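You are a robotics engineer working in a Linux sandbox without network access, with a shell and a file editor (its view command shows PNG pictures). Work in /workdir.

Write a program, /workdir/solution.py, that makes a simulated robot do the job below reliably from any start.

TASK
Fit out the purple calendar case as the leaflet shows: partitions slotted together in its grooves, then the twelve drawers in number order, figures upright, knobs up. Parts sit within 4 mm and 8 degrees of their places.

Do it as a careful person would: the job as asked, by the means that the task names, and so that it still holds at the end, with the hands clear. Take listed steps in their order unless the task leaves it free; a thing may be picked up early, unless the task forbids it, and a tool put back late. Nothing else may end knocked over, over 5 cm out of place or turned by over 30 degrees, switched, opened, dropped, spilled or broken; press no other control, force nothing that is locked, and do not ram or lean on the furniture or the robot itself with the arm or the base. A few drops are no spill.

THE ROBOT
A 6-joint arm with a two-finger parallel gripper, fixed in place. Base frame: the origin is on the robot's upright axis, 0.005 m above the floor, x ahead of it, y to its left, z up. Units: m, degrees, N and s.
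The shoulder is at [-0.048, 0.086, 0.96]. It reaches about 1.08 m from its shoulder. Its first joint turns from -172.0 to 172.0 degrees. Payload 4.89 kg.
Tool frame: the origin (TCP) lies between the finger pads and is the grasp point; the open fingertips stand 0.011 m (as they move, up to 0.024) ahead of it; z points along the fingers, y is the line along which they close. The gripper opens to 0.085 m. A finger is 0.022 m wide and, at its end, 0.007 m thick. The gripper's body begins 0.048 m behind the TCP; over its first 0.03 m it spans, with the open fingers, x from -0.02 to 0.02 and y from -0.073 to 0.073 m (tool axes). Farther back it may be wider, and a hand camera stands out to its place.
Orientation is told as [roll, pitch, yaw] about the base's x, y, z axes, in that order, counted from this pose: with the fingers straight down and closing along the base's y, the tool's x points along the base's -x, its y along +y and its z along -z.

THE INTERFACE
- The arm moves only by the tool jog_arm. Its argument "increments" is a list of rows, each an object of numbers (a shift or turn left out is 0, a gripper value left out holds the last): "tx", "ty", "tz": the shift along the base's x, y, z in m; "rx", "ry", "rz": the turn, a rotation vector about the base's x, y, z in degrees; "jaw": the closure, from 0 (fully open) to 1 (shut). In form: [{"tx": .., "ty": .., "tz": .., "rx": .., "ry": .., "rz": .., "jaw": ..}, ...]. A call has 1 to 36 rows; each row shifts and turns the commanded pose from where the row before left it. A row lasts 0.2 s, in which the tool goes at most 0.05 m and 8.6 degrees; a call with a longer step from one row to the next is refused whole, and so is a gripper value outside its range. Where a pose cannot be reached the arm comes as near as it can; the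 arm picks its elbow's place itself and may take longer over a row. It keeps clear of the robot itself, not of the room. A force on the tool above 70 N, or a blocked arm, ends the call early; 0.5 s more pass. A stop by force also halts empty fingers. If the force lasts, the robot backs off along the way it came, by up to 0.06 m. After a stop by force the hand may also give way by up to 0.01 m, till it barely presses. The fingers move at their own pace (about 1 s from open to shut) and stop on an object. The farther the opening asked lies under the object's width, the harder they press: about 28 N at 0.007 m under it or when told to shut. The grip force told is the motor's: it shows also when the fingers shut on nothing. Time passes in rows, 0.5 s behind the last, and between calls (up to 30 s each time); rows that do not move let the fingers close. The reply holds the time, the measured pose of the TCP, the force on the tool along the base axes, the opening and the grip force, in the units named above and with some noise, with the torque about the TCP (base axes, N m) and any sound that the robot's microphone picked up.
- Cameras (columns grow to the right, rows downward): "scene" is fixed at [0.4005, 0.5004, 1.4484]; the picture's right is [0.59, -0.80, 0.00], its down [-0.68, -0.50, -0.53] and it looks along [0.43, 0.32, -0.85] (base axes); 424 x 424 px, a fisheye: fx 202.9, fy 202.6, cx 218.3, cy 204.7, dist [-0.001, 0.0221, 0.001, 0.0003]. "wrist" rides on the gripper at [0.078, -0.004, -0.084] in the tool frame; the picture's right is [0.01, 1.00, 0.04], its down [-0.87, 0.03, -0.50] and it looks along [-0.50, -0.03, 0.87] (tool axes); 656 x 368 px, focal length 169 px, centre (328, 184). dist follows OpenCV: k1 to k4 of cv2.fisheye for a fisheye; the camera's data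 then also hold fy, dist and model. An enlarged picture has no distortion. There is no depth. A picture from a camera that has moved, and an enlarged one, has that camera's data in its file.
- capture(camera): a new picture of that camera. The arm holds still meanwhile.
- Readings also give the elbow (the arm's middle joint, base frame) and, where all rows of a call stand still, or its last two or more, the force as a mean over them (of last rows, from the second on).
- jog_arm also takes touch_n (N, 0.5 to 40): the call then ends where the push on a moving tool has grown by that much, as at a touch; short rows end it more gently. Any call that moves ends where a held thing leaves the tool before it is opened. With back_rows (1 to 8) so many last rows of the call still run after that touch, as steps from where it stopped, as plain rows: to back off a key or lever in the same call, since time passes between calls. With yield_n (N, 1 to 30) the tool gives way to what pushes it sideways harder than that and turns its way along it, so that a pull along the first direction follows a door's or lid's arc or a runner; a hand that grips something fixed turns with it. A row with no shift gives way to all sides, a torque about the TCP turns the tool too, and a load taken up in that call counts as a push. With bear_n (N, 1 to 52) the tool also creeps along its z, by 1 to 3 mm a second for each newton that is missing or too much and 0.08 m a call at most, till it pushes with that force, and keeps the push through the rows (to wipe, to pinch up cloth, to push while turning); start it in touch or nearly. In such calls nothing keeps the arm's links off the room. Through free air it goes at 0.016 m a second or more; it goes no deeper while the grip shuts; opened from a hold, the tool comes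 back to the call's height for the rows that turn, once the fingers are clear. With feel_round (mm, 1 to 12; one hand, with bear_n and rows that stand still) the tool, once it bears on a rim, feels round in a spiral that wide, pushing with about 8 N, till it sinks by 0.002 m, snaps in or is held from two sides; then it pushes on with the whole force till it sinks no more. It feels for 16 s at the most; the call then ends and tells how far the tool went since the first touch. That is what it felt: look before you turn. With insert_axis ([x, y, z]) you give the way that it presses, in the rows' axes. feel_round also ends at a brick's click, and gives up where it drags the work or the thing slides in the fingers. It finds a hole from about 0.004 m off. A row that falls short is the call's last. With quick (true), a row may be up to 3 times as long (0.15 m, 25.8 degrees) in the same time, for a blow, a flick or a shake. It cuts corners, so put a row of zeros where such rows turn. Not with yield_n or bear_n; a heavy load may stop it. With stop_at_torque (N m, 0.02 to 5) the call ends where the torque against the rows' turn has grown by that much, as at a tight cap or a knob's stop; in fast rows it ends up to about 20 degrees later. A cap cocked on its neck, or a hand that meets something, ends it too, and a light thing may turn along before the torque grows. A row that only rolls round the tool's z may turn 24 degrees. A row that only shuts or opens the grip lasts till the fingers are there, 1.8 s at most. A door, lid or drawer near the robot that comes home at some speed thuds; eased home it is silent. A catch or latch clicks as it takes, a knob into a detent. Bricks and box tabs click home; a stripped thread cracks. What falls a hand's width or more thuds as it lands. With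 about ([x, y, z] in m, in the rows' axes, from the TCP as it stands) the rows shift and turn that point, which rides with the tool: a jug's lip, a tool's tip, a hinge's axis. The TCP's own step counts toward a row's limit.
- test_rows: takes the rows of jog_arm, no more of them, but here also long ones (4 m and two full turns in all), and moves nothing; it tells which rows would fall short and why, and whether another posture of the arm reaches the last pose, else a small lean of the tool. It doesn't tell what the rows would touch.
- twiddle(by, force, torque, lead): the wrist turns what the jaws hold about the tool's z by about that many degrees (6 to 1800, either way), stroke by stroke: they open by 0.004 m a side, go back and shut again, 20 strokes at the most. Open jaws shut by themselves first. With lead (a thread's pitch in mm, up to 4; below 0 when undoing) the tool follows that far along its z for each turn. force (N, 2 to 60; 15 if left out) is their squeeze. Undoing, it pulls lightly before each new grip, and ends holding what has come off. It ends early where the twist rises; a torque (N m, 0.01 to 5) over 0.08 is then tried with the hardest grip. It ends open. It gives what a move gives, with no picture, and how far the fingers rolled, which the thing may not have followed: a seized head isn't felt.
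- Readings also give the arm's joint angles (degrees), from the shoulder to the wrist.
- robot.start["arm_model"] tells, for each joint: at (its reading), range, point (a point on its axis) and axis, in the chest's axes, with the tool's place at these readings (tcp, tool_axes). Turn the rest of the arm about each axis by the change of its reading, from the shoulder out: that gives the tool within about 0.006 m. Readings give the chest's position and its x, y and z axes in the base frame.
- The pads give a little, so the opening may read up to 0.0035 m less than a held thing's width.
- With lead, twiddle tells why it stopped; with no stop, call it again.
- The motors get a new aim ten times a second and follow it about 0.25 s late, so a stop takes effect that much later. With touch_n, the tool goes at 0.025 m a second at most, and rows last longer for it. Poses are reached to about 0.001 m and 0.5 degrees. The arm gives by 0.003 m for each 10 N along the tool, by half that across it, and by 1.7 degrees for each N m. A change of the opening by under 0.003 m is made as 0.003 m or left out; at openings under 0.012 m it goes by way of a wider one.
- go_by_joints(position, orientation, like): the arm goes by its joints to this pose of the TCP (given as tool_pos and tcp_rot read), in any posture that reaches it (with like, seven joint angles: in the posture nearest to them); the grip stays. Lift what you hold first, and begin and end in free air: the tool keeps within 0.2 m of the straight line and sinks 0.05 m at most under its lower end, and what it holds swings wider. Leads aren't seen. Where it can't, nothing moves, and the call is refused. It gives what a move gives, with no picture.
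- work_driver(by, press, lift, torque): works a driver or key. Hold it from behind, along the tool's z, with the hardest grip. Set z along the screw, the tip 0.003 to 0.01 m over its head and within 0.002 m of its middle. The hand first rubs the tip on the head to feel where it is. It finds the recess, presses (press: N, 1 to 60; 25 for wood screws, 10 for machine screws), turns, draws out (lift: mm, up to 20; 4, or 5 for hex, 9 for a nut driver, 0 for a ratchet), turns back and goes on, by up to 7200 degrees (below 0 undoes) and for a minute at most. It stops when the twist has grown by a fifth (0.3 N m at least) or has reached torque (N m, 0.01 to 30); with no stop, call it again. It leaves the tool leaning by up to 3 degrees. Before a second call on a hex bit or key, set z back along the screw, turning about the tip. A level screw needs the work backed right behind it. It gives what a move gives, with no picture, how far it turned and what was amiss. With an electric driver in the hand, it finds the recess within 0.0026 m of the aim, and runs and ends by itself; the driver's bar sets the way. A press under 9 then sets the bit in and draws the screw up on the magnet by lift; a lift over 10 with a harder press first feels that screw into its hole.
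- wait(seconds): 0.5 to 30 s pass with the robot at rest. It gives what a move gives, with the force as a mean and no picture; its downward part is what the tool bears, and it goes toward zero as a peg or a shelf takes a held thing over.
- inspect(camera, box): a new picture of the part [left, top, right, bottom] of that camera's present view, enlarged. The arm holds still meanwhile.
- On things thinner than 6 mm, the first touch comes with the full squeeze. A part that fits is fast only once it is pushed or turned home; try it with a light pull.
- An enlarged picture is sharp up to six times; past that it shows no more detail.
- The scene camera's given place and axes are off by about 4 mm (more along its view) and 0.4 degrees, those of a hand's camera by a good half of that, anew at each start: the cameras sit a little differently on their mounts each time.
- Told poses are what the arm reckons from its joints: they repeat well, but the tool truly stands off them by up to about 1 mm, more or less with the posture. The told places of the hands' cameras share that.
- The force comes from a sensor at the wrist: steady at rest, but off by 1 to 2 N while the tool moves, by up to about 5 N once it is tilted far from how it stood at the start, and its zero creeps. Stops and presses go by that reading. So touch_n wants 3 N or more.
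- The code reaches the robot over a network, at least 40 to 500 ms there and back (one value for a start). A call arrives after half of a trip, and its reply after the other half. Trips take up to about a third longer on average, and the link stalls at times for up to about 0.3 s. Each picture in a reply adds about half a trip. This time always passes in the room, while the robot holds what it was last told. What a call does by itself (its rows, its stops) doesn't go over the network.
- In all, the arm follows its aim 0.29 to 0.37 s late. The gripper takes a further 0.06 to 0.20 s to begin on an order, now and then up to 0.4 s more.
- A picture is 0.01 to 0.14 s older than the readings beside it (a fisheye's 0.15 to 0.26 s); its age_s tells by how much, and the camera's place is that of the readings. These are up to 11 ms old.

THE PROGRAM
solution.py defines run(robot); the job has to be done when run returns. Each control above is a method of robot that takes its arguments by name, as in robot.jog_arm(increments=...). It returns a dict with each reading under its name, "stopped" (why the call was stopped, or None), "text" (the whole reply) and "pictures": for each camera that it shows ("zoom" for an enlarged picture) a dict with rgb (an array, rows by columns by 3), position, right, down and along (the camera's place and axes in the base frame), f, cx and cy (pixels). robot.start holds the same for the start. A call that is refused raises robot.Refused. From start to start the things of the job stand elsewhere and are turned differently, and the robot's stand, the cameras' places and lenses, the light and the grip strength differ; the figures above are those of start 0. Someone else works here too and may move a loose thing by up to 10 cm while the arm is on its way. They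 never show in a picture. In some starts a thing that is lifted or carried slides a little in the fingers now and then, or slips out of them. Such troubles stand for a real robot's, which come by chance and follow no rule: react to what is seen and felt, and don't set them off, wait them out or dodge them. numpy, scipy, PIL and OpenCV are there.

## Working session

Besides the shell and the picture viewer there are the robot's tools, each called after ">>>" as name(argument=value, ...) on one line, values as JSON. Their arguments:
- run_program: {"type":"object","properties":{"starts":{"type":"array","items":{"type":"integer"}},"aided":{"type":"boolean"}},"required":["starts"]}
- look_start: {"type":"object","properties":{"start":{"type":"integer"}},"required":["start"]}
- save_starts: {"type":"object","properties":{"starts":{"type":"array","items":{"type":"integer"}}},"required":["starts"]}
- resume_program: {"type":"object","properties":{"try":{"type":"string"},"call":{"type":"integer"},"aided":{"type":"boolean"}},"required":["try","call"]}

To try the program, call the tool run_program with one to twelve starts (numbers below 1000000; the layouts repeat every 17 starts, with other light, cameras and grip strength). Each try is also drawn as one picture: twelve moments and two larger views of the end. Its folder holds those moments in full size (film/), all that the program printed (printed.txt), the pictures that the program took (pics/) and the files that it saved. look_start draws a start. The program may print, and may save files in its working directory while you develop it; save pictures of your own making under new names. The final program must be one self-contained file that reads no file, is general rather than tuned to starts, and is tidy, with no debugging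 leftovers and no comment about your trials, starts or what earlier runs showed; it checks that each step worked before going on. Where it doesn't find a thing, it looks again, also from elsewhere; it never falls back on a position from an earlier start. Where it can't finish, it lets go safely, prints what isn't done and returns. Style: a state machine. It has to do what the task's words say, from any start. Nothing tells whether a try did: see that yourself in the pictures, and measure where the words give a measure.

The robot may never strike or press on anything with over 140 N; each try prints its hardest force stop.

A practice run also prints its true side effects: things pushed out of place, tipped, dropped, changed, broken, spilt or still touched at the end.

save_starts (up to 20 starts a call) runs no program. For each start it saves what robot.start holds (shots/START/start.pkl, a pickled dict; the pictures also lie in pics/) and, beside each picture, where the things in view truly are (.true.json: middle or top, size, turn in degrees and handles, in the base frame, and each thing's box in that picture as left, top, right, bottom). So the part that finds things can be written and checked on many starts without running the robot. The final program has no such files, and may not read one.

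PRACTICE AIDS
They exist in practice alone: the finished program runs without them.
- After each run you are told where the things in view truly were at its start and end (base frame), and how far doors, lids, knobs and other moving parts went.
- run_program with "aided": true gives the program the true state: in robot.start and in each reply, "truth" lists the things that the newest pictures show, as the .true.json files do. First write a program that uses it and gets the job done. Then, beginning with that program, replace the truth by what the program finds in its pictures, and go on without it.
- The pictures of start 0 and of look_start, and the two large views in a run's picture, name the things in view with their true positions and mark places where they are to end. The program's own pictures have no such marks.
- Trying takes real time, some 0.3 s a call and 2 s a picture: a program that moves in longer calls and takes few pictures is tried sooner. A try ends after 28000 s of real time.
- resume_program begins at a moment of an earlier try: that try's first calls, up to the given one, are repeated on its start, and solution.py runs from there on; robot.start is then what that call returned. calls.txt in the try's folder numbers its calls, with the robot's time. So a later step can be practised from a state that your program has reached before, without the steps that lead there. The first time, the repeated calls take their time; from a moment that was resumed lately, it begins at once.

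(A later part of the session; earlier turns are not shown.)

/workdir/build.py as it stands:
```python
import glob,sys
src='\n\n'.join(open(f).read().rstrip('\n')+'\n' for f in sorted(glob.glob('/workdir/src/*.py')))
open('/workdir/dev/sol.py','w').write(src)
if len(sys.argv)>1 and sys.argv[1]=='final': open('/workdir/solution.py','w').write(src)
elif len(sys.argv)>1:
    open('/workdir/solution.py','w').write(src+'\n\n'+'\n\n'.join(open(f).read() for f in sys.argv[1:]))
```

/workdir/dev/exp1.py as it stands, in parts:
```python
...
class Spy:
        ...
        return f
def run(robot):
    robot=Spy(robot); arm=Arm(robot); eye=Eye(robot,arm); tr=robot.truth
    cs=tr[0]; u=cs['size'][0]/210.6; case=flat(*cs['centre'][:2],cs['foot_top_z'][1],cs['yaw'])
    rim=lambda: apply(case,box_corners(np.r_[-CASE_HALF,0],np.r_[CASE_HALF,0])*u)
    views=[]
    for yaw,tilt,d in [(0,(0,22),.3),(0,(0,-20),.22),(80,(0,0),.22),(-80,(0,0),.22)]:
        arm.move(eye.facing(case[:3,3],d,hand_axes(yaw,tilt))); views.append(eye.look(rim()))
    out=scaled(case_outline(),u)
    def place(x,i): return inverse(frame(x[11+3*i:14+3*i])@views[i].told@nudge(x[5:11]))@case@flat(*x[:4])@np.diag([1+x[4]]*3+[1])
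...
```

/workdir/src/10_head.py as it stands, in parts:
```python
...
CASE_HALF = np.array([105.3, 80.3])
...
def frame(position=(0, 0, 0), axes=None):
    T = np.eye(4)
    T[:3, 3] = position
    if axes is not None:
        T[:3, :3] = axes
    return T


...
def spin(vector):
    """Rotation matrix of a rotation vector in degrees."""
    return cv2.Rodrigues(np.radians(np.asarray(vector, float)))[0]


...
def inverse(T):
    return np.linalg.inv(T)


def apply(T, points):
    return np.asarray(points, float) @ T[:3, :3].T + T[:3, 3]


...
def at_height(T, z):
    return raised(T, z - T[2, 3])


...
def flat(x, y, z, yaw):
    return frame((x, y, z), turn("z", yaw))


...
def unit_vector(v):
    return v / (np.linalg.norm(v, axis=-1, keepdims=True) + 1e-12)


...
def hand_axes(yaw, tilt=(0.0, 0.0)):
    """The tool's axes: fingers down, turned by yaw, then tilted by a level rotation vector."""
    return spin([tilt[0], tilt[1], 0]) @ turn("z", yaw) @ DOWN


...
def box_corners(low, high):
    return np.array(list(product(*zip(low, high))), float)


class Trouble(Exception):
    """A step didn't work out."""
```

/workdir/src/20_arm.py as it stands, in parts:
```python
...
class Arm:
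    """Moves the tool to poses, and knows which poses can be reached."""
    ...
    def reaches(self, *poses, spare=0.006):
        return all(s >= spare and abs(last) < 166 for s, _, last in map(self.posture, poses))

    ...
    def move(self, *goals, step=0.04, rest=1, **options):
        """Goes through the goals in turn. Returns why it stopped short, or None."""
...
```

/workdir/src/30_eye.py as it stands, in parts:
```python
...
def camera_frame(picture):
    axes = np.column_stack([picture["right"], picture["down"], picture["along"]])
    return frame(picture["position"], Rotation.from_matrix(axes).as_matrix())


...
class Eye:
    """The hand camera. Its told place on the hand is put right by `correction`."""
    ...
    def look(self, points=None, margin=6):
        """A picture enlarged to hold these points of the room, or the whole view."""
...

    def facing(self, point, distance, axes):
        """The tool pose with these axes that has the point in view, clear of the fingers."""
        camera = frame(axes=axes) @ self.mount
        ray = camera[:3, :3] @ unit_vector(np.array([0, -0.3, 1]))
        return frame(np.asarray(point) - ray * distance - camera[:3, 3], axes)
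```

>>> run_program(starts=[1,3,4,5,7,10,12,16], aided=true)

```text
start 1: the program ran to its end; ended at 520 s after 315 calls; force stops 0; side effects: none; picture: runs/009_start1/film.png
truly, at the start (base frame, m): purple calendar case middle [0.677, 0.255, 0.771], turned -103.0 degrees; long partition middle [0.677, 0.567, 0.775], turned -102.0 degrees; long partition middle [0.718, 0.558, 0.775], turned -102.0 degrees; short partition middle [0.76, 0.55, 0.775], turned 78.0 degrees; short partition middle [0.801, 0.541, 0.775], turned 78.0 degrees; short partition middle [0.842, 0.533, 0.775], turned 78.0 degrees; day one drawer middle [0.832, 0.354, 0.776], turned 163.0 degrees; day two drawer middle [0.559, 0.064, 0.776], turned 78.0 degrees; day three drawer middle [0.549, -0.12, 0.776], turned 15.0 degrees; day four drawer middle [0.557, -0.022, 0.776], turned -149.0 degrees; day five drawer middle [0.793, -0.081, 0.776], turned 157.0 degrees; day six drawer middle [0.686, 0.013, 0.776], turned -71.0 degrees; day seven drawer middle [0.799, 0.036, 0.776], turned 120.0 degrees; day eight drawer middle [0.812, 0.171, 0.776], turned 120.0 degrees; day nine drawer middle [0.534, 0.401, 0.776], turned -169.0 degrees; day ten drawer middle [0.688, -0.169, 0.776], turned -8.0 degrees
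truly, at the end (base frame, m): purple calendar case middle [0.679, 0.254, 0.771], turned -103.0 degrees; long partition middle [0.702, 0.249, 0.773], turned -103.0 degrees; long partition middle [0.655, 0.26, 0.773], turned -103.0 degrees; short partition middle [0.689, 0.301, 0.773], turned -13.0 degrees; short partition middle [0.679, 0.254, 0.773], turned -13.0 degrees; short partition middle [0.668, 0.207, 0.773], turned 167.0 degrees; day one drawer middle [0.742, 0.313, 0.779], turned -103.0 degrees; day two drawer middle [0.73, 0.266, 0.779], turned -103.0 degrees; day three drawer middle [0.719, 0.219, 0.779], turned -103.0 degrees; day four drawer middle [0.709, 0.173, 0.779], turned -103.0 degrees; day five drawer middle [0.695, 0.324, 0.779], turned -103.0 degrees; day six drawer middle [0.685, 0.277, 0.779], turned -103.0 degrees; day seven drawer middle [0.673, 0.23, 0.779], turned -103.0 degrees; day eight drawer middle [0.663, 0.183, 0.779], turned -103.0 degrees; day nine drawer middle [0.65, 0.335, 0.779], turned -103.0 degrees; day ten drawer middle [0.638, 0.288, 0.779], turned -103.0 degrees

start 3: the program ran to its end; ended at 485 s after 329 calls; force stops 0; side effects: none; picture: runs/009_start3/film.png
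truly, at the start (base frame, m): purple calendar case middle [0.689, 0.12, 0.754], turned -99.0 degrees; long partition middle [0.58, 0.491, 0.758], turned -121.0 degrees; long partition middle [0.618, 0.468, 0.758], turned -121.0 degrees; short partition middle [0.655, 0.445, 0.758], turned 59.0 degrees; short partition middle [0.693, 0.422, 0.758], turned 59.0 degrees; short partition middle [0.745, 0.377, 0.752], turned 60.0 degrees; day one drawer middle [0.502, -0.196, 0.759], turned -137.0 degrees; day two drawer middle [0.698, -0.04, 0.759], turned -53.0 degrees; day three drawer middle [0.738, -0.119, 0.759], turned -74.0 degrees; day four drawer middle [0.688, -0.325, 0.759], turned -134.0 degrees; day five drawer middle [0.835, -0.263, 0.759], turned 75.0 degrees; day six drawer middle [0.752, -0.263, 0.759], turned -3.0 degrees; day seven drawer middle [0.831, 0.202, 0.759], turned 112.0 degrees; day eight drawer middle [0.984, -0.126, 0.759], turned -177.0 degrees; day nine drawer middle [0.529, 0.209, 0.759], turned -72.0 degrees; day ten drawer middle [0.553, -0.027, 0.759], turned 145.0 degrees
truly, at the end (base frame, m): purple calendar case middle [0.688, 0.12, 0.754], turned -99.0 degrees; long partition middle [0.713, 0.116, 0.756], turned -99.0 degrees; long partition middle [0.664, 0.124, 0.756], turned -99.0 degrees; short partition middle [0.697, 0.169, 0.756], turned -9.0 degrees; short partition middle [0.688, 0.12, 0.756], turned -9.0 degrees; short partition middle [0.68, 0.071, 0.756], turned -9.0 degrees; day one drawer middle [0.75, 0.186, 0.763], turned -100.0 degrees; day two drawer middle [0.742, 0.136, 0.763], turned -99.0 degrees; day three drawer middle [0.734, 0.087, 0.763], turned -99.0 degrees; day four drawer middle [0.726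, 0.038, 0.763], turned -99.0 degrees; day five drawer middle [0.701, 0.195, 0.763], turned -99.0 degrees; day six drawer middle [0.692, 0.145, 0.763], turned -99.0 degrees; day seven drawer middle [0.684, 0.096, 0.763], turned -99.0 degrees; day eight drawer middle [0.676, 0.046, 0.763], turned -99.0 degrees; day nine drawer middle [0.651, 0.202, 0.763], turned -99.0 degrees; day ten drawer middle [0.643, 0.153, 0.763], turned -100.0 degrees

start 4: the program ran to its end; ended at 598 s after 320 calls; force stops 0; side effects: none; picture: runs/009_start4/film.png
truly, at the start (base frame, m): purple calendar case middle [0.749, 0.146, 0.769], turned -175.0 degrees; long partition middle [0.54, 0.367, 0.773], turned -93.0 degrees; long partition middle [0.583, 0.365, 0.773], turned -93.0 degrees; short partition middle [0.626, 0.363, 0.773], turned 87.0 degrees; short partition middle [0.669, 0.362, 0.773], turned 87.0 degrees; short partition middle [0.712, 0.36, 0.773], turned 87.0 degrees; day one drawer middle [0.818, -0.164, 0.774], turned -2.0 degrees; day two drawer middle [0.587, 0.034, 0.774], turned 160.0 degrees; day three drawer middle [0.577, -0.185, 0.774], turned 112.0 degrees; day four drawer middle [0.495, -0.367, 0.774], turned 62.0 degrees; day five drawer middle [0.648, -0.19, 0.774], turned -101.0 degrees; day six drawer middle [0.783, 0.0, 0.774], turned -107.0 degrees; day seven drawer middle [0.485, -0.228, 0.774], turned -153.0 degrees; day eight drawer middle [0.496, 0.072, 0.774], turned 171.0 degrees; day nine drawer middle [0.658, 0.002, 0.774], turned 113.0 degrees; day ten drawer middle [0.652, -0.083, 0.774], turned 155.0 degrees
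truly, at the end (base frame, m): purple calendar case middle [0.749, 0.146, 0.769], turned -175.0 degrees; long partition middle [0.751, 0.122, 0.771], turned -175.0 degrees; long partition middle [0.747, 0.17, 0.771], turned -175.0 degrees; short partition middle [0.798, 0.151, 0.771], turned 95.0 degrees; short partition middle [0.749, 0.146, 0.771], turned 95.0 degrees; short partition middle [0.713, 0.359, 0.773], turned 87.0 degrees; day one drawer middle [0.826, 0.103, 0.778], turned -175.0 degrees; day two drawer middle [0.778, 0.1, 0.778], turned -174.0 degrees; day three drawer middle [0.728, 0.095, 0.778], turned -177.0 degrees; day four drawer middle [0.681, 0.092, 0.778], turned -175.0 degrees; day five drawer middle [0.822, 0.153, 0.778], turned -175.0 degrees; day six drawer middle [0.773, 0.149, 0.778], turned -175.0 degrees; day seven drawer middle [0.724, 0.144, 0.778], turned -175.0 degrees; day eight drawer middle [0.676, 0.14, 0.778], turned -175.0 degrees; day nine drawer middle [0.818, 0.202, 0.778], turned -175.0 degrees; day ten drawer middle [0.769, 0.198, 0.778], turned -175.0 degrees

start 5: the program ran to its end; ended at 521 s after 335 calls; force stops 0; side effects: none; picture: runs/009_start5/film.png
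truly, at the start (base frame, m): purple calendar case middle [0.721, 0.321, 0.755], turned -89.0 degrees; long partition middle [0.582, 0.597, 0.759], turned -105.0 degrees; long partition middle [0.626, 0.585, 0.759], turned -105.0 degrees; short partition middle [0.671, 0.573, 0.759], turned 75.0 degrees; short partition middle [0.715, 0.562, 0.759], turned 75.0 degrees; short partition middle [0.759, 0.55, 0.759], turned 75.0 degrees; day one drawer middle [0.562, 0.141, 0.76], turned -27.0 degrees; day two drawer middle [0.911, 0.354, 0.76], turned 16.0 degrees; day three drawer middle [0.593, 0.224, 0.76], turned 104.0 degrees; day four drawer middle [1.023, 0.034, 0.76], turned -54.0 degrees; day five drawer middle [0.732, -0.03, 0.76], turned -35.0 degrees; day six drawer middle [0.946, -0.12, 0.76], turned -11.0 degrees; day seven drawer middle [0.782, 0.141, 0.76], turned -134.0 degrees; day eight drawer middle [0.66, 0.091, 0.76], turned 103.0 degrees; day nine drawer middle [0.802, -0.147, 0.76], turned 73.0 degrees; day ten drawer middle [0.895, 0.061, 0.76], turned -152.0 degrees
truly, at the end (base frame, m): purple calendar case middle [0.721, 0.322, 0.755], turned -89.0 degrees; long partition middle [0.747, 0.322, 0.757], turned -89.0 degrees; long partition middle [0.695, 0.322, 0.757], turned -89.0 degrees; short partition middle [0.72, 0.374, 0.757], turned 1.0 degrees; short partition middle [0.721, 0.322, 0.757], turned 1.0 degrees; short partition middle [0.722, 0.27, 0.757], turned 1.0 degrees; day one drawer middle [0.772, 0.401, 0.764], turned -89.0 degrees; day two drawer middle [0.773, 0.349, 0.764], turned -89.0 degrees; day three drawer middle [0.773, 0.297, 0.764], turned -89.0 degrees; day four drawer middle [0.775, 0.244, 0.764],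 turned -89.0 degrees; day five drawer middle [0.72, 0.4, 0.764], turned -89.0 degrees; day six drawer middle [0.721, 0.348, 0.764], turned -89.0 degrees; day seven drawer middle [0.722, 0.296, 0.764], turned -89.0 degrees; day eight drawer middle [0.722, 0.244, 0.764], turned -89.0 degrees; day nine drawer middle [0.668, 0.399, 0.764], turned -89.0 degrees; day ten drawer middle [0.668, 0.347, 0.764], turned -89.0 degrees

start 7: the program ran to its end; ended at 489 s after 324 calls; force stops 0; side effects: none; picture: runs/009_start7/film.png
truly, at the start (base frame, m): purple calendar case middle [0.744, 0.237, 0.768], turned -98.0 degrees; long partition middle [0.708, 0.518, 0.771], turned -97.0 degrees; long partition middle [0.747, 0.496, 0.771], turned -97.0 degrees; short partition middle [0.791, 0.495, 0.771], turned 83.0 degrees; short partition middle [0.833, 0.489, 0.771], turned 83.0 degrees; short partition middle [0.875, 0.484, 0.771], turned 83.0 degrees; day one drawer middle [0.924, 0.319, 0.772], turned -9.0 degrees; day two drawer middle [0.933, 0.058, 0.772], turned 175.0 degrees; day three drawer middle [0.707, 0.024, 0.772], turned 48.0 degrees; day four drawer middle [0.63, -0.055, 0.772], turned -56.0 degrees; day five drawer middle [0.84, -0.101, 0.772], turned -156.0 degrees; day six drawer middle [0.707, -0.26, 0.772], turned -136.0 degrees; day seven drawer middle [0.578, 0.257, 0.772], turned 179.0 degrees; day eight drawer middle [0.879, 0.168, 0.772], turned 60.0 degrees; day nine drawer middle [0.85, 0.054, 0.772], turned -137.0 degrees; day ten drawer middle [0.977, -0.073, 0.772], turned 179.0 degrees
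truly, at the end (base frame, m): purple calendar case middle [0.745, 0.237, 0.768], turned -98.0 degrees; long partition middle [0.768, 0.234, 0.769], turned -98.0 degrees; long partition middle [0.721, 0.241, 0.769], turned -98.0 degrees; short partition middle [0.751, 0.285, 0.769], turned -8.0 degrees; short partition middle [0.744, 0.238, 0.769], turned -8.0 degrees; short partition middle [0.738, 0.19, 0.769], turned 172.0 degrees; day one drawer middle [0.801, 0.301, 0.776], turned -98.0 degrees; day two drawer middle [0.796, 0.254, 0.776], turned -98.0 degrees; day three drawer middle [0.79, 0.206, 0.776], turned -98.0 degrees; day four drawer middle [0.783, 0.16, 0.776], turned -98.0 degrees; day five drawer middle [0.755, 0.309, 0.776], turned -98.0 degrees; day six drawer middle [0.748, 0.261, 0.776], turned -98.0 degrees; day seven drawer middle [0.74, 0.215, 0.776], turned -98.0 degrees; day eight drawer middle [0.734, 0.166, 0.776], turned -98.0 degrees; day nine drawer middle [0.707, 0.315, 0.776], turned -98.0 degrees; day ten drawer middle [0.701, 0.267, 0.776], turned -98.0 degrees

start 10: the program ran to its end; ended at 497 s after 320 calls; force stops 0; side effects: none; picture: runs/009_start10/film.png
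truly, at the start (base frame, m): purple calendar case middle [0.693, 0.275, 0.772], turned 118.0 degrees; long partition middle [0.574, 0.601, 0.776], turned -110.0 degrees; long partition middle [0.616, 0.587, 0.776], turned -110.0 degrees; short partition middle [0.657, 0.572, 0.776], turned 70.0 degrees; short partition middle [0.698, 0.558, 0.776], turned 70.0 degrees; short partition middle [0.739, 0.543, 0.776], turned 70.0 degrees; day one drawer middle [0.749, 0.104, 0.777], turned -158.0 degrees; day two drawer middle [0.773, -0.074, 0.777], turned 77.0 degrees; day three drawer middle [0.991, -0.044, 0.777], turned 58.0 degrees; day four drawer middle [0.876, 0.284, 0.777], turned -118.0 degrees; day five drawer middle [0.914, 0.07, 0.777], turned 25.0 degrees; day six drawer middle [0.844, 0.182, 0.777], turned 92.0 degrees; day seven drawer middle [0.849, -0.012, 0.777], turned 91.0 degrees; day eight drawer middle [0.687, 0.02, 0.777], turned 69.0 degrees; day nine drawer middle [0.671, -0.086, 0.777], turned 179.0 degrees; day ten drawer middle [0.76, -0.152, 0.777], turned 47.0 degrees
truly, at the end (base frame, m): purple calendar case middle [0.693, 0.275, 0.772], turned 118.0 degrees; long partition middle [0.671, 0.263, 0.774], turned -62.0 degrees; long partition middle [0.715, 0.287, 0.774], turned -62.0 degrees; short partition middle [0.717, 0.232, 0.774], turned 28.0 degrees; short partition middle [0.693, 0.275, 0.774], turned 29.0 degrees; short partition middle [0.67, 0.319, 0.774], turned 28.0 degrees; day one drawer middle [0.685, 0.186, 0.781], turned 119.0 degrees; day two drawer middle [0.661, 0.229, 0.781], turned 119.0 degrees; day three drawer middle [0.638, 0.274, 0.781], turned 117.0 degrees; day four drawer middle [0.615, 0.317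, 0.781], turned 118.0 degrees; day five drawer middle [0.728, 0.209, 0.781], turned 118.0 degrees; day six drawer middle [0.704, 0.253, 0.781], turned 119.0 degrees; day seven drawer middle [0.681, 0.297, 0.781], turned 117.0 degrees; day eight drawer middle [0.658, 0.34, 0.781], turned 118.0 degrees; day nine drawer middle [0.773, 0.233, 0.781], turned 118.0 degrees; day ten drawer middle [0.747, 0.277, 0.781], turned 120.0 degrees

start 12: the program ran to its end; ended at 528 s after 331 calls; force stops 0; side effects: none; picture: runs/009_start12/film.png
truly, at the start (base frame, m): purple calendar case middle [0.695, 0.103, 0.767], turned -104.0 degrees; long partition middle [0.623, 0.355, 0.771], turned -67.0 degrees; long partition middle [0.665, 0.373, 0.771], turned -67.0 degrees; short partition middle [0.707, 0.391, 0.771], turned -68.0 degrees; short partition middle [0.75, 0.409, 0.771], turned 113.0 degrees; short partition middle [0.792, 0.427, 0.771], turned 113.0 degrees; day one drawer middle [0.513, -0.106, 0.772], turned 93.0 degrees; day two drawer middle [0.554, -0.015, 0.772], turned 125.0 degrees; day three drawer middle [0.819, -0.201, 0.772], turned -16.0 degrees; day four drawer middle [0.675, -0.252, 0.772], turned 10.0 degrees; day five drawer middle [0.981, -0.213, 0.772], turned -120.0 degrees; day six drawer middle [0.575, -0.238, 0.772], turned -49.0 degrees; day seven drawer middle [0.556, 0.12, 0.772], turned -51.0 degrees; day eight drawer middle [0.517, -0.282, 0.772], turned -33.0 degrees; day nine drawer middle [0.671, -0.375, 0.772], turned 77.0 degrees; day ten drawer middle [0.715, -0.13, 0.772], turned 109.0 degrees
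truly, at the end (base frame, m): purple calendar case middle [0.696, 0.103, 0.767], turned -104.0 degrees; long partition middle [0.721, 0.097, 0.769], turned -104.0 degrees; long partition middle [0.671, 0.109, 0.769], turned -104.0 degrees; short partition middle [0.709, 0.154, 0.769], turned -14.0 degrees; short partition middle [0.696, 0.103, 0.769], turned 166.0 degrees; short partition middle [0.684, 0.052, 0.769], turned 166.0 degrees; day one drawer middle [0.765, 0.167, 0.776], turned -104.0 degrees; day two drawer middle [0.752, 0.116, 0.776], turned -104.0 degrees; day three drawer middle [0.74, 0.065, 0.776], turned -104.0 degrees; day four drawer middle [0.739, -0.228, 0.766], turned 7.0 degrees; day five drawer middle [0.715, 0.179, 0.776], turned -104.0 degrees; day six drawer middle [0.703, 0.127, 0.776], turned -104.0 degrees; day seven drawer middle [0.69, 0.077, 0.776], turned -104.0 degrees; day eight drawer middle [0.677, 0.027, 0.776], turned -104.0 degrees; day nine drawer middle [0.664, 0.192, 0.776], turned -104.0 degrees; day ten drawer middle [0.652, 0.142, 0.776], turned -104.0 degrees

start 16: the program crashed; ended at 202 s after 99 calls; force stops 0; side effects: none; picture: runs/009_start16/film.png
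truly, at the start (base frame, m): purple calendar case middle [0.735, 0.316, 0.763], turned -77.0 degrees; long partition middle [0.695, 0.599, 0.766], turned -88.0 degrees; long partition middle [0.74, 0.601, 0.766], turned -88.0 degrees; short partition middle [0.785, 0.603, 0.766], turned 92.0 degrees; short partition middle [0.831, 0.604, 0.766], turned 92.0 degrees; short partition middle [0.876, 0.606, 0.766], turned 92.0 degrees; day one drawer middle [0.712, -0.08, 0.768], turned 29.0 degrees; day two drawer middle [0.755, 0.069, 0.768], turned -101.0 degrees; day three drawer middle [0.928, -0.081, 0.768], turned 95.0 degrees; day four drawer middle [0.6, 0.063, 0.768], turned 56.0 degrees; day five drawer middle [0.599, 0.155, 0.768], turned -55.0 degrees; day six drawer middle [0.627, -0.139, 0.768], turned 108.0 degrees; day seven drawer middle [0.889, 0.147, 0.768], turned 179.0 degrees; day eight drawer middle [0.874, 0.399, 0.768], turned -125.0 degrees; day nine drawer middle [0.876, 0.071, 0.768], turned 132.0 degrees; day ten drawer middle [0.699, 0.142, 0.768], turned -82.0 degrees
truly, at the end (base frame, m): purple calendar case middle [0.735, 0.316, 0.763], turned -77.0 degrees; long partition middle [0.76, 0.322, 0.764], turned -77.0 degrees; long partition middle [0.71, 0.31, 0.764], turned -77.0 degrees; short partition middle [0.723, 0.366, 0.764], turned -167.0 degrees; short partition middle [0.735, 0.315, 0.764], turned -167.0 degrees; short partition middle [0.876, 0.606, 0.766], turned 92.0 degrees; day one drawer middle [0.712, -0.08, 0.768], turned 29.0 degrees; day two drawer middle [0.755, 0.069, 0.768], turned -101.0 degrees; day three drawer middle [0.928, -0.081, 0.768], turned 95.0 degrees; day four drawer middle [0.6, 0.063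, 0.768], turned 56.0 degrees; day five drawer middle [0.599, 0.155, 0.768], turned -55.0 degrees; day six drawer middle [0.627, -0.139, 0.768], turned 108.0 degrees; day seven drawer middle [0.889, 0.147, 0.768], turned 179.0 degrees; day eight drawer middle [0.874, 0.399, 0.768], turned -125.0 degrees; day nine drawer middle [0.876, 0.071, 0.768], turned 132.0 degrees; day ten drawer middle [0.699, 0.142, 0.768], turned -82.0 degrees
4] [ 0.02 -0.01 -0.33 -0.23 -0.29 -0.04]
   hand 65 1.0 [-1.02 -0.09  1.6   0.   -1.11 -0.01] 0.0027 [-0.16  0.5  -0.58] 0
   hand 67 1.0 [-0.57 -0.1   0.79  0.   -0.55  0.04] 0.0027 [ 0.55  0.18 -0.18] 0
   hand 69 1.0 [-0.39 -0.08  0.47  0.   -0.39  0.03] 0.0027 [0.31 0.49 0.17] 0
   case 1.0 [-0.14  0.13  0.01 -0.02  0.01 -0.01]
   above [ 0.03  0.17 46.61  0.08 -0.06 -0.07] [ 1.4 -0.2  0.1]
   [call 74 stopped: stopped in row 13: the force on the tool changed by as much as was asked; the commanded pose now lies on the row's line, as far along as the tool got [0.6, 0.0, 1.2] [-0.02, 0.06, 0.02] 0.0027 ]
   down 74 [-0.24  0.01  0.21  0.08 -0.06 -0.07] [0.6 0.  1.2] [-0.02, 0.06, 0.02]
   case 1.0 [ 0.25  0.18  0.05 -0.    0.    0.03]
   true [ 0.1  -0.35 -0.87] 0
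part 4 0.91875 [ 0.28 -0.48  0.29  0.06  0.01  0.04]
   grasp -30 0 180 180
   gap 0.0027 35.1 [ 0.4  0.7 -0.2] [-0.49  0.19  0.15 -0.02  0.11 -0.11]
   hand 89 1.0 [-1.23 -0.16  1.07  0.   -0.21  0.06] 0.0027 [ 0.4  -0.02 -0.46] 0
   hand 91 1.0 [-0.95 -0.07  0.7   0.   -0.1   0.  ] 0.0027 [-0.05 -0.12 -0.76] 0
   hand 93 1.0 [-0.81 -0.05  0.53  0.   -0.04 -0.02] 0.0027 [-0.33  0.65 -0.46] 0
   case 1.0 [ 0.04  0.03  0.12 -0.    0.   -0.03]
   above [-0.2   0.2  46.61  0.08 -0.05  0.05] [ 1.3 -0.3  0.5]
   [call 96 stopped: stopped in row 13: the force on the tool changed by as much as was asked; the commanded pose now lies on the row's line, as far along as the tool got [1.7, 0.2, 1.5] [-0.04, 0.24, 0.0] 0.0027 ]
   down 96 [-0.12  0.68 -0.39  0.08 -0.05  0.05] [1.7 0.2 1.5] [-0.04, 0.24, 0.0]
   case 1.0 [ 0.16 -0.03 -0.1  -0.01 -0.    0.01]
   true [ 0.28  0.63 -0.91] 0
Traceback (most recent call last):
  File "solution.py", line 545, in run
    f=fit_pose(vs,po,P,[.005,.005,.003,3,.5,3],[.0015,.001,.0007]); print('part',k,f.quality,mm(inverse(P)@f.pose)); P=f.pose
  File "solution.py", line 463, in fit_pose
    x, quality = fit_outline(views, outline, place, np.r_[spread, [0.0003] * 3 * (len(views) - 1)], reaches)
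                 ~~~~~~~~~~~^^^^^^^^^^^^^^^^^^^^^^^^^^^^^^^^^^^^^^^^^^^^^^^^^^^^^^^^^^^^^^^^^^^^^^^^^^^^^^^^
  File "solution.py", line 437, in fit_outline
    distinct = np.concatenate([mark[3] for mark in marks])
ValueError: need at least one array to concatenate
```

```bash
cd /workdir; cat > dev/odd.py <<'EOF'
import sys,re,numpy as np
for f in sys.argv[1:]:
    print('==',f); cur=''
    for l in open(f+'/printed.txt'):
        l=l.rstrip()
        if l.startswith(('part','drawer')): cur=l[:9]
        nums=[np.array(m.replace(',',' ').split(),float) for m in re.findall(r'\[([-0-9. ,]+)\]',l)]
        odd=any(k in l for k in('MOVED','LOST','LEFT','unreach','again','sound','heard','Error','calib'))
        if 'stopped' in l and 'as much as was asked' not in l: odd=True
        if l.startswith('   hand'):
            q=float(l.split()[2])
            if cur[0]=='d' and (q<.7 or abs(nums[0]).max()>1.5): odd=True
            if cur[0]=='p' and (q<.7 or abs(nums[1]).max()>1.8 or int(l.split()[-1])>1): odd=True
        if l.startswith('   case') and (float(l.split()[1])<.8 or abs(nums[0]).max()>1.3): odd=True
        if l.startswith('   true') and (abs(nums[0]).max()>2.5): odd=True
        if l.startswith('   grasp') and not l.startswith('   grasp 0'): odd=True
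        if odd: print(cur,l[:210])
EOF
python3 dev/odd.py runs/009*
```

```text
== runs/009_start1
 calib 0.9984350547730829 [ 677.47  255.01  793.11   -0.     -0.   -103.41] 201.33475798375338 [-2.09  1.16  0.04  0.1   0.05 -0.14] [0.202, 0.154, 0.045]
part 4 0.    grasp -5 0 0 0
part 5 0.    grasp -15 0 180 180
== runs/009_start10
 calib 0.9983277591973244 [692.46 274.38 795.62   0.     0.   118.39] 208.11691544600535 [-1.04  1.81 -4.62 -0.28 -0.01 -0.06] [0.209, 0.159, 0.047]
part 2 0.    hand 44 1.0 [ 0.02 -0.12  1.17  0.    1.05  0.02] 0.0028 [0.23 0.39 1.85] 0
drawer 2     hand 152 0.8 [-0.24  0.68 -0.27 -1.52  0.52 -0.23] 0.012 0
drawer 3     hand 172 0.8 [-0.31  1.48 -0.18 -2.11 -0.9   0.54] 0.012 0
drawer 7     hand 254 0.87 [ 0.09  1.35  1.06 -1.55 -2.67  1.39] 0.012 0
drawer 8  MOVED {'name': 'day eight drawer', 'centre': [0.687, 0.02, 0.777], 'size': [0.044, 0.044, 0.056], 'yaw': 69.0, 'tilt': 0, 'foot_top_z': [0.749, 0.805]} {'name': 'day eight drawer', 'centre': [0.61, -0.007, 0.77
drawer 8     hand 274 0.83 [-0.02  1.29  0.23 -1.75  0.06 -0.09] 0.012 0
== runs/009_start12
 calib 0.9965928449744463 [ 695.36  102.96  791.91   -0.     -0.   -103.89] 220.15807854183643 [-1.84  1.69  0.52 -0.06  0.02 -0.14] [0.22, 0.168, 0.049]
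part 4 0.    hand 101 1.0 [-0.11 -0.11 -1.01 -0.    0.93  0.12] 0.0031 [ 0.33  0.53 -5.07] 0
part 4 0.    again [-0.37 -0.25  3.91 -0.18  0.12 -0.2 ] [-0.4  0.1  1.6] [0.0, -0.02, 0.01]
drawer 4     [call 201 stopped: stopped in row 6: the held thing left the tool; the commanded pose is now the measured one [-0.3, -0.1, 0.5] [0.04, -0.04, 0.0] 0.0 ]
drawer 4     hand 202 0.0 [ 0.  0.  0.  0. -0.  0.] 0.0 90
drawer 4     hand 204 0.34 [ 0.52 -0.97 -0.59  0.2   0.53  0.27] 0.0 90
drawer 4  LOST {'name': 'day four drawer', 'centre': [0.739, -0.228, 0.766], 'size': [0.047, 0.047, 0.059], 'yaw': 7.0, 'tilt': 90, 'foot_top_z': [0.743, 0.789]}
drawer 5     hand 218 0.96 [ 0.53 -0.18 -2.09 -1.02 -1.18  1.7 ] 0.0125 2
drawer 6     hand 236 0.86 [-1.07 -0.92  2.73  0.34 -0.05 -0.03] 0.0127 0
drawer 6     true [ 0.87  1.25 -1.22] 0 LEFT
drawer 9     hand 298 0.82 [ 0.27  0.07 -4.81 -0.12  0.35  1.52] 0.0125 1
drawer 10    hand 321 0.92 [ 1.38  0.65 -2.97 -1.07  0.55  4.46] 0.0125 0
== runs/009_start16
 calib 1.0 [735.04 315.94 787.09   0.     0.   -76.64] 215.72589288411683 [-2.96  0.12  0.43 -0.02  0.21  0.  ] [0.216, 0.165, 0.048]
part 3 0.    grasp -15 0 180 180
part 4 0.    grasp -30 0 180 180
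part 4 0. ValueError: need at least one array to concatenate
== runs/009_start3
 calib 0.998422712933754 [688.85 120.73 778.44  -0.    -0.   -99.23] 210.92632013609898 [-1.33 -1.59  0.03 -0.04 -0.03  0.08] [0.211, 0.161, 0.047]
part 3 0.    hand 69 0.69 [ 0.09  0.35  0.89 -0.    0.77  0.12] 0.0029 [ 0.42 -0.5   0.04] 0
part 3 0.    hand 71 0.46 [-0.35  0.24  0.53 -0.    0.45 -0.19] 0.0029 [ 0.12 -0.55  0.13] 0
part 4 0.    hand 95 0.54 [-0.    0.07  0.23 -0.    0.23  0.07] 0.0029 [-0.18 -0.05 -0.01] 0
part 4 0.    hand 97 0.54 [ 0.02  0.03  0.08  0.    0.07 -0.  ] 0.0029 [ 0.66 -0.67 -0.45] 0
part 5 0.    hand 119 0.51 [-0.39  0.05 -0.01 -0.   -0.01  0.07] 0.0029 [ 0.04 -0.23 -0.56] 0
== runs/009_start4
 calib 0.9983922829581994 [ 749.53  145.82  792.71   -0.     -0.   -174.74] 205.87592772658076 [ 1.53  4.3   2.25  0.19 -0.22 -0.25] [0.206, 0.157, 0.046]
part 5 0.    [call 126 stopped: stopped in row 6: the held thing left the tool; the commanded pose is now the measured one [0.0, -0.1, -0.2] [0.01, 0.02, -0.02] 0.0 ]
part 5 0.    hand 127 0.97 [-0.26 -0.43 -0.88 -0.    0.71 -0.18] 0.0 [ -0.63  -0.59 -29.2 ] 1
part 5 0.    hand 129 0.0 [ 0.42 -0.28  0.01  0.   -0.03  0.02] 0.0 [ 11.95 218.25 -57.37] 0
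part 5 0. LOST {'name': 'short partition', 'centre': [0.713, 0.359, 0.773], 'size': [0.148, 0.003, 0.042], 'yaw': 87.0, 'tilt': 0, 'foot_top_z': [0.752, 0.793]}
drawer 3     hand 182 0.84 [-0.7  -0.25  0.35 -0.29 -1.58 -0.28] 0.0116 2
drawer 4     hand 196 0.88 [ 0.08  1.5   0.62 -1.71 -0.21 -0.55] 0.0119 0
drawer 5     hand 221 0.96 [ 0.22 -0.04 -3.63 -0.59 -0.32 -0.04] 0.0116 1
== runs/009_start5
 calib 1.0 [721.09 320.47 779.91   0.     0.   -89.06] 219.0935026792241 [-2.67  0.77  1.12 -0.04  0.15  0.23] [0.219, 0.167, 0.049]
== runs/009_start7
 calib 0.9967051070840197 [744.52 237.77 789.42  -0.    -0.   -98.25] 200.89542053728323 [-0.48  0.63  1.48 -0.03  0.05 -0.08] [0.203, 0.155, 0.045]
part 1 0.    hand 20 0.89 [-0.   -0.68  0.96  0.   -0.83  0.38] 0.0028 [-0.77 -1.83  0.29] 0
part 1 0.    hand 22 1.0 [-0.02 -0.62  1.25  0.   -1.17  0.08] 0.0028 [-0.84 -1.83  0.21] 0
part 2 0.    again [ 0.27  0.29  2.4   0.13 -0.07  0.23] [-1.9 -0.6  8.2] [0.06, 0.08, 0.03]
part 4 0.    grasp -5 0 0 0
part 4 0.    hand 91 0.64 [-0.53  0.17  0.89 -0.    0.83 -0.1 ] 0.0028 [-0.08 -1.34  0.94] 0
part 5 0.    grasp -20 0 180 180
part 5 0.    hand 114 1.0 [-0.51 -0.38  1.03  0.   -0.64  0.09] 0.0028 [-0.26 -0.85  1.93] 0
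drawer 1     hand 136 0.96 [-0.36  1.38 -0.5   0.07  0.54 -2.24] 0.0115 0
drawer 9     hand 296 0.95 [-0.61 -0.29 -0.07 -0.02  0.05 -1.51] 0.0115 0
```

```bash
cd /workdir
python3 - <<'EOF'
import re
s=open('/workdir/src/30_eye.py').read()
i=s.index('    def facing(')
s=s[:i]+'''    def facing(self, point, offset, yaw=0.0):
        """The tool pose that looks at the point from that offset, or from as near to there as the arm gets."""
        point = np.asarray(point, float)
        inward = unit_vector((self.arm.pivot - point) * (1, 1, 0))
        ray = hand_axes(yaw) @ self.mount[:3, :3] @ unit_vector(np.array([0, -0.3, 1]))
        for retreat in np.arange(0, 0.4, 0.015):
            place = point + offset + inward * retreat
            sight = unit_vector(point - place)
            pivot = np.cross(ray, sight)
            axes = spin(unit_vector(pivot) * np.degrees(np.arctan2(np.linalg.norm(pivot), ray @ sight))) @ hand_axes(yaw)
            pose = frame(place - axes @ self.mount[:3, 3], axes)
            if self.arm.reaches(pose, spare=0.012):
                return pose
        raise Trouble("no pose to look from")
'''
open('/workdir/src/30_eye.py','w').write(s)
e=open('/workdir/dev/exp1.py').read()
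open('/workdir/dev/spy.py','w').write(e[:e.index('def run(')])
EOF
cat > dev/exp2.py <<'EOF'
def run(robot):
    robot=Spy(robot); arm=Arm(robot); eye=Eye(robot,arm); tr=robot.truth; log=[]
    def keep(tag,v): v.eye=None; v.image=np.round(v.image).astype(np.uint8); log.append((tag,dict(v.__dict__)))
    arm.move(at_height(arm.aim,1.08))
    for x,y in [(.58,.52),(.58,.15),(.58,-.22),(.9,-.22),(.9,.15),(.85,.52)]:
        c=np.array([x,y,.77]); T=eye.facing(c,[-.02 if x<.7 else -.14,0,.4]); arm.move(T)
        keep('survey',eye.look(c+box_corners((-.22,-.25,0),(.22,.25,0))))
    cs=tr[0]; u=cs['size'][0]/210.6; case=flat(*cs['centre'][:2],cs['foot_top_z'][1],cs['yaw'])
    rim=apply(case,box_corners(np.r_[-CASE_HALF-20,-47],np.r_[CASE_HALF+20,0])*u)
    for off,yaw in [((0,0,.3),0),((-.13,0,.17),0),((0,-.13,.19),80),((0,.13,.19),-80)]:
        arm.move(eye.facing(case[:3,3],off,yaw)); keep('case',eye.look(rim))
    c=np.mean([t['centre'] for t in tr[1:6]],0)
    for off in [(0.05,0,.3),(-.05,0,.3),(-.16,0,.25)]:
        arm.move(eye.facing(c,off)); keep('rack',eye.look(c+box_corners((-.16,-.17,0),(.16,.17,0))))
    pickle.dump((log,eye.mount,tr),open('log.pkl','wb'))
    sc=robot.start['pictures']['scene']
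    for yaw in (0,):
        arm.move(frame((.62,.2,.95),hand_axes(yaw+20)))
        P=apply(inverse(camera_frame(sc)),apply(arm.pose,[0.02,0,-.11])); th=np.arctan2(np.hypot(*P[:2]),P[2]); p=P[:2]/np.hypot(*P[:2])*th*sc['f']+[sc['cx'],sc['cy']]
        try: robot.inspect(camera='scene',box=np.clip(np.r_[p-70,p+70],0,424).astype(int).tolist())
        except robot.Refused: pass
    print(' '*3000)
EOF
python3 build.py dev/spy.py dev/exp2.py
```

```text
(no output)
```

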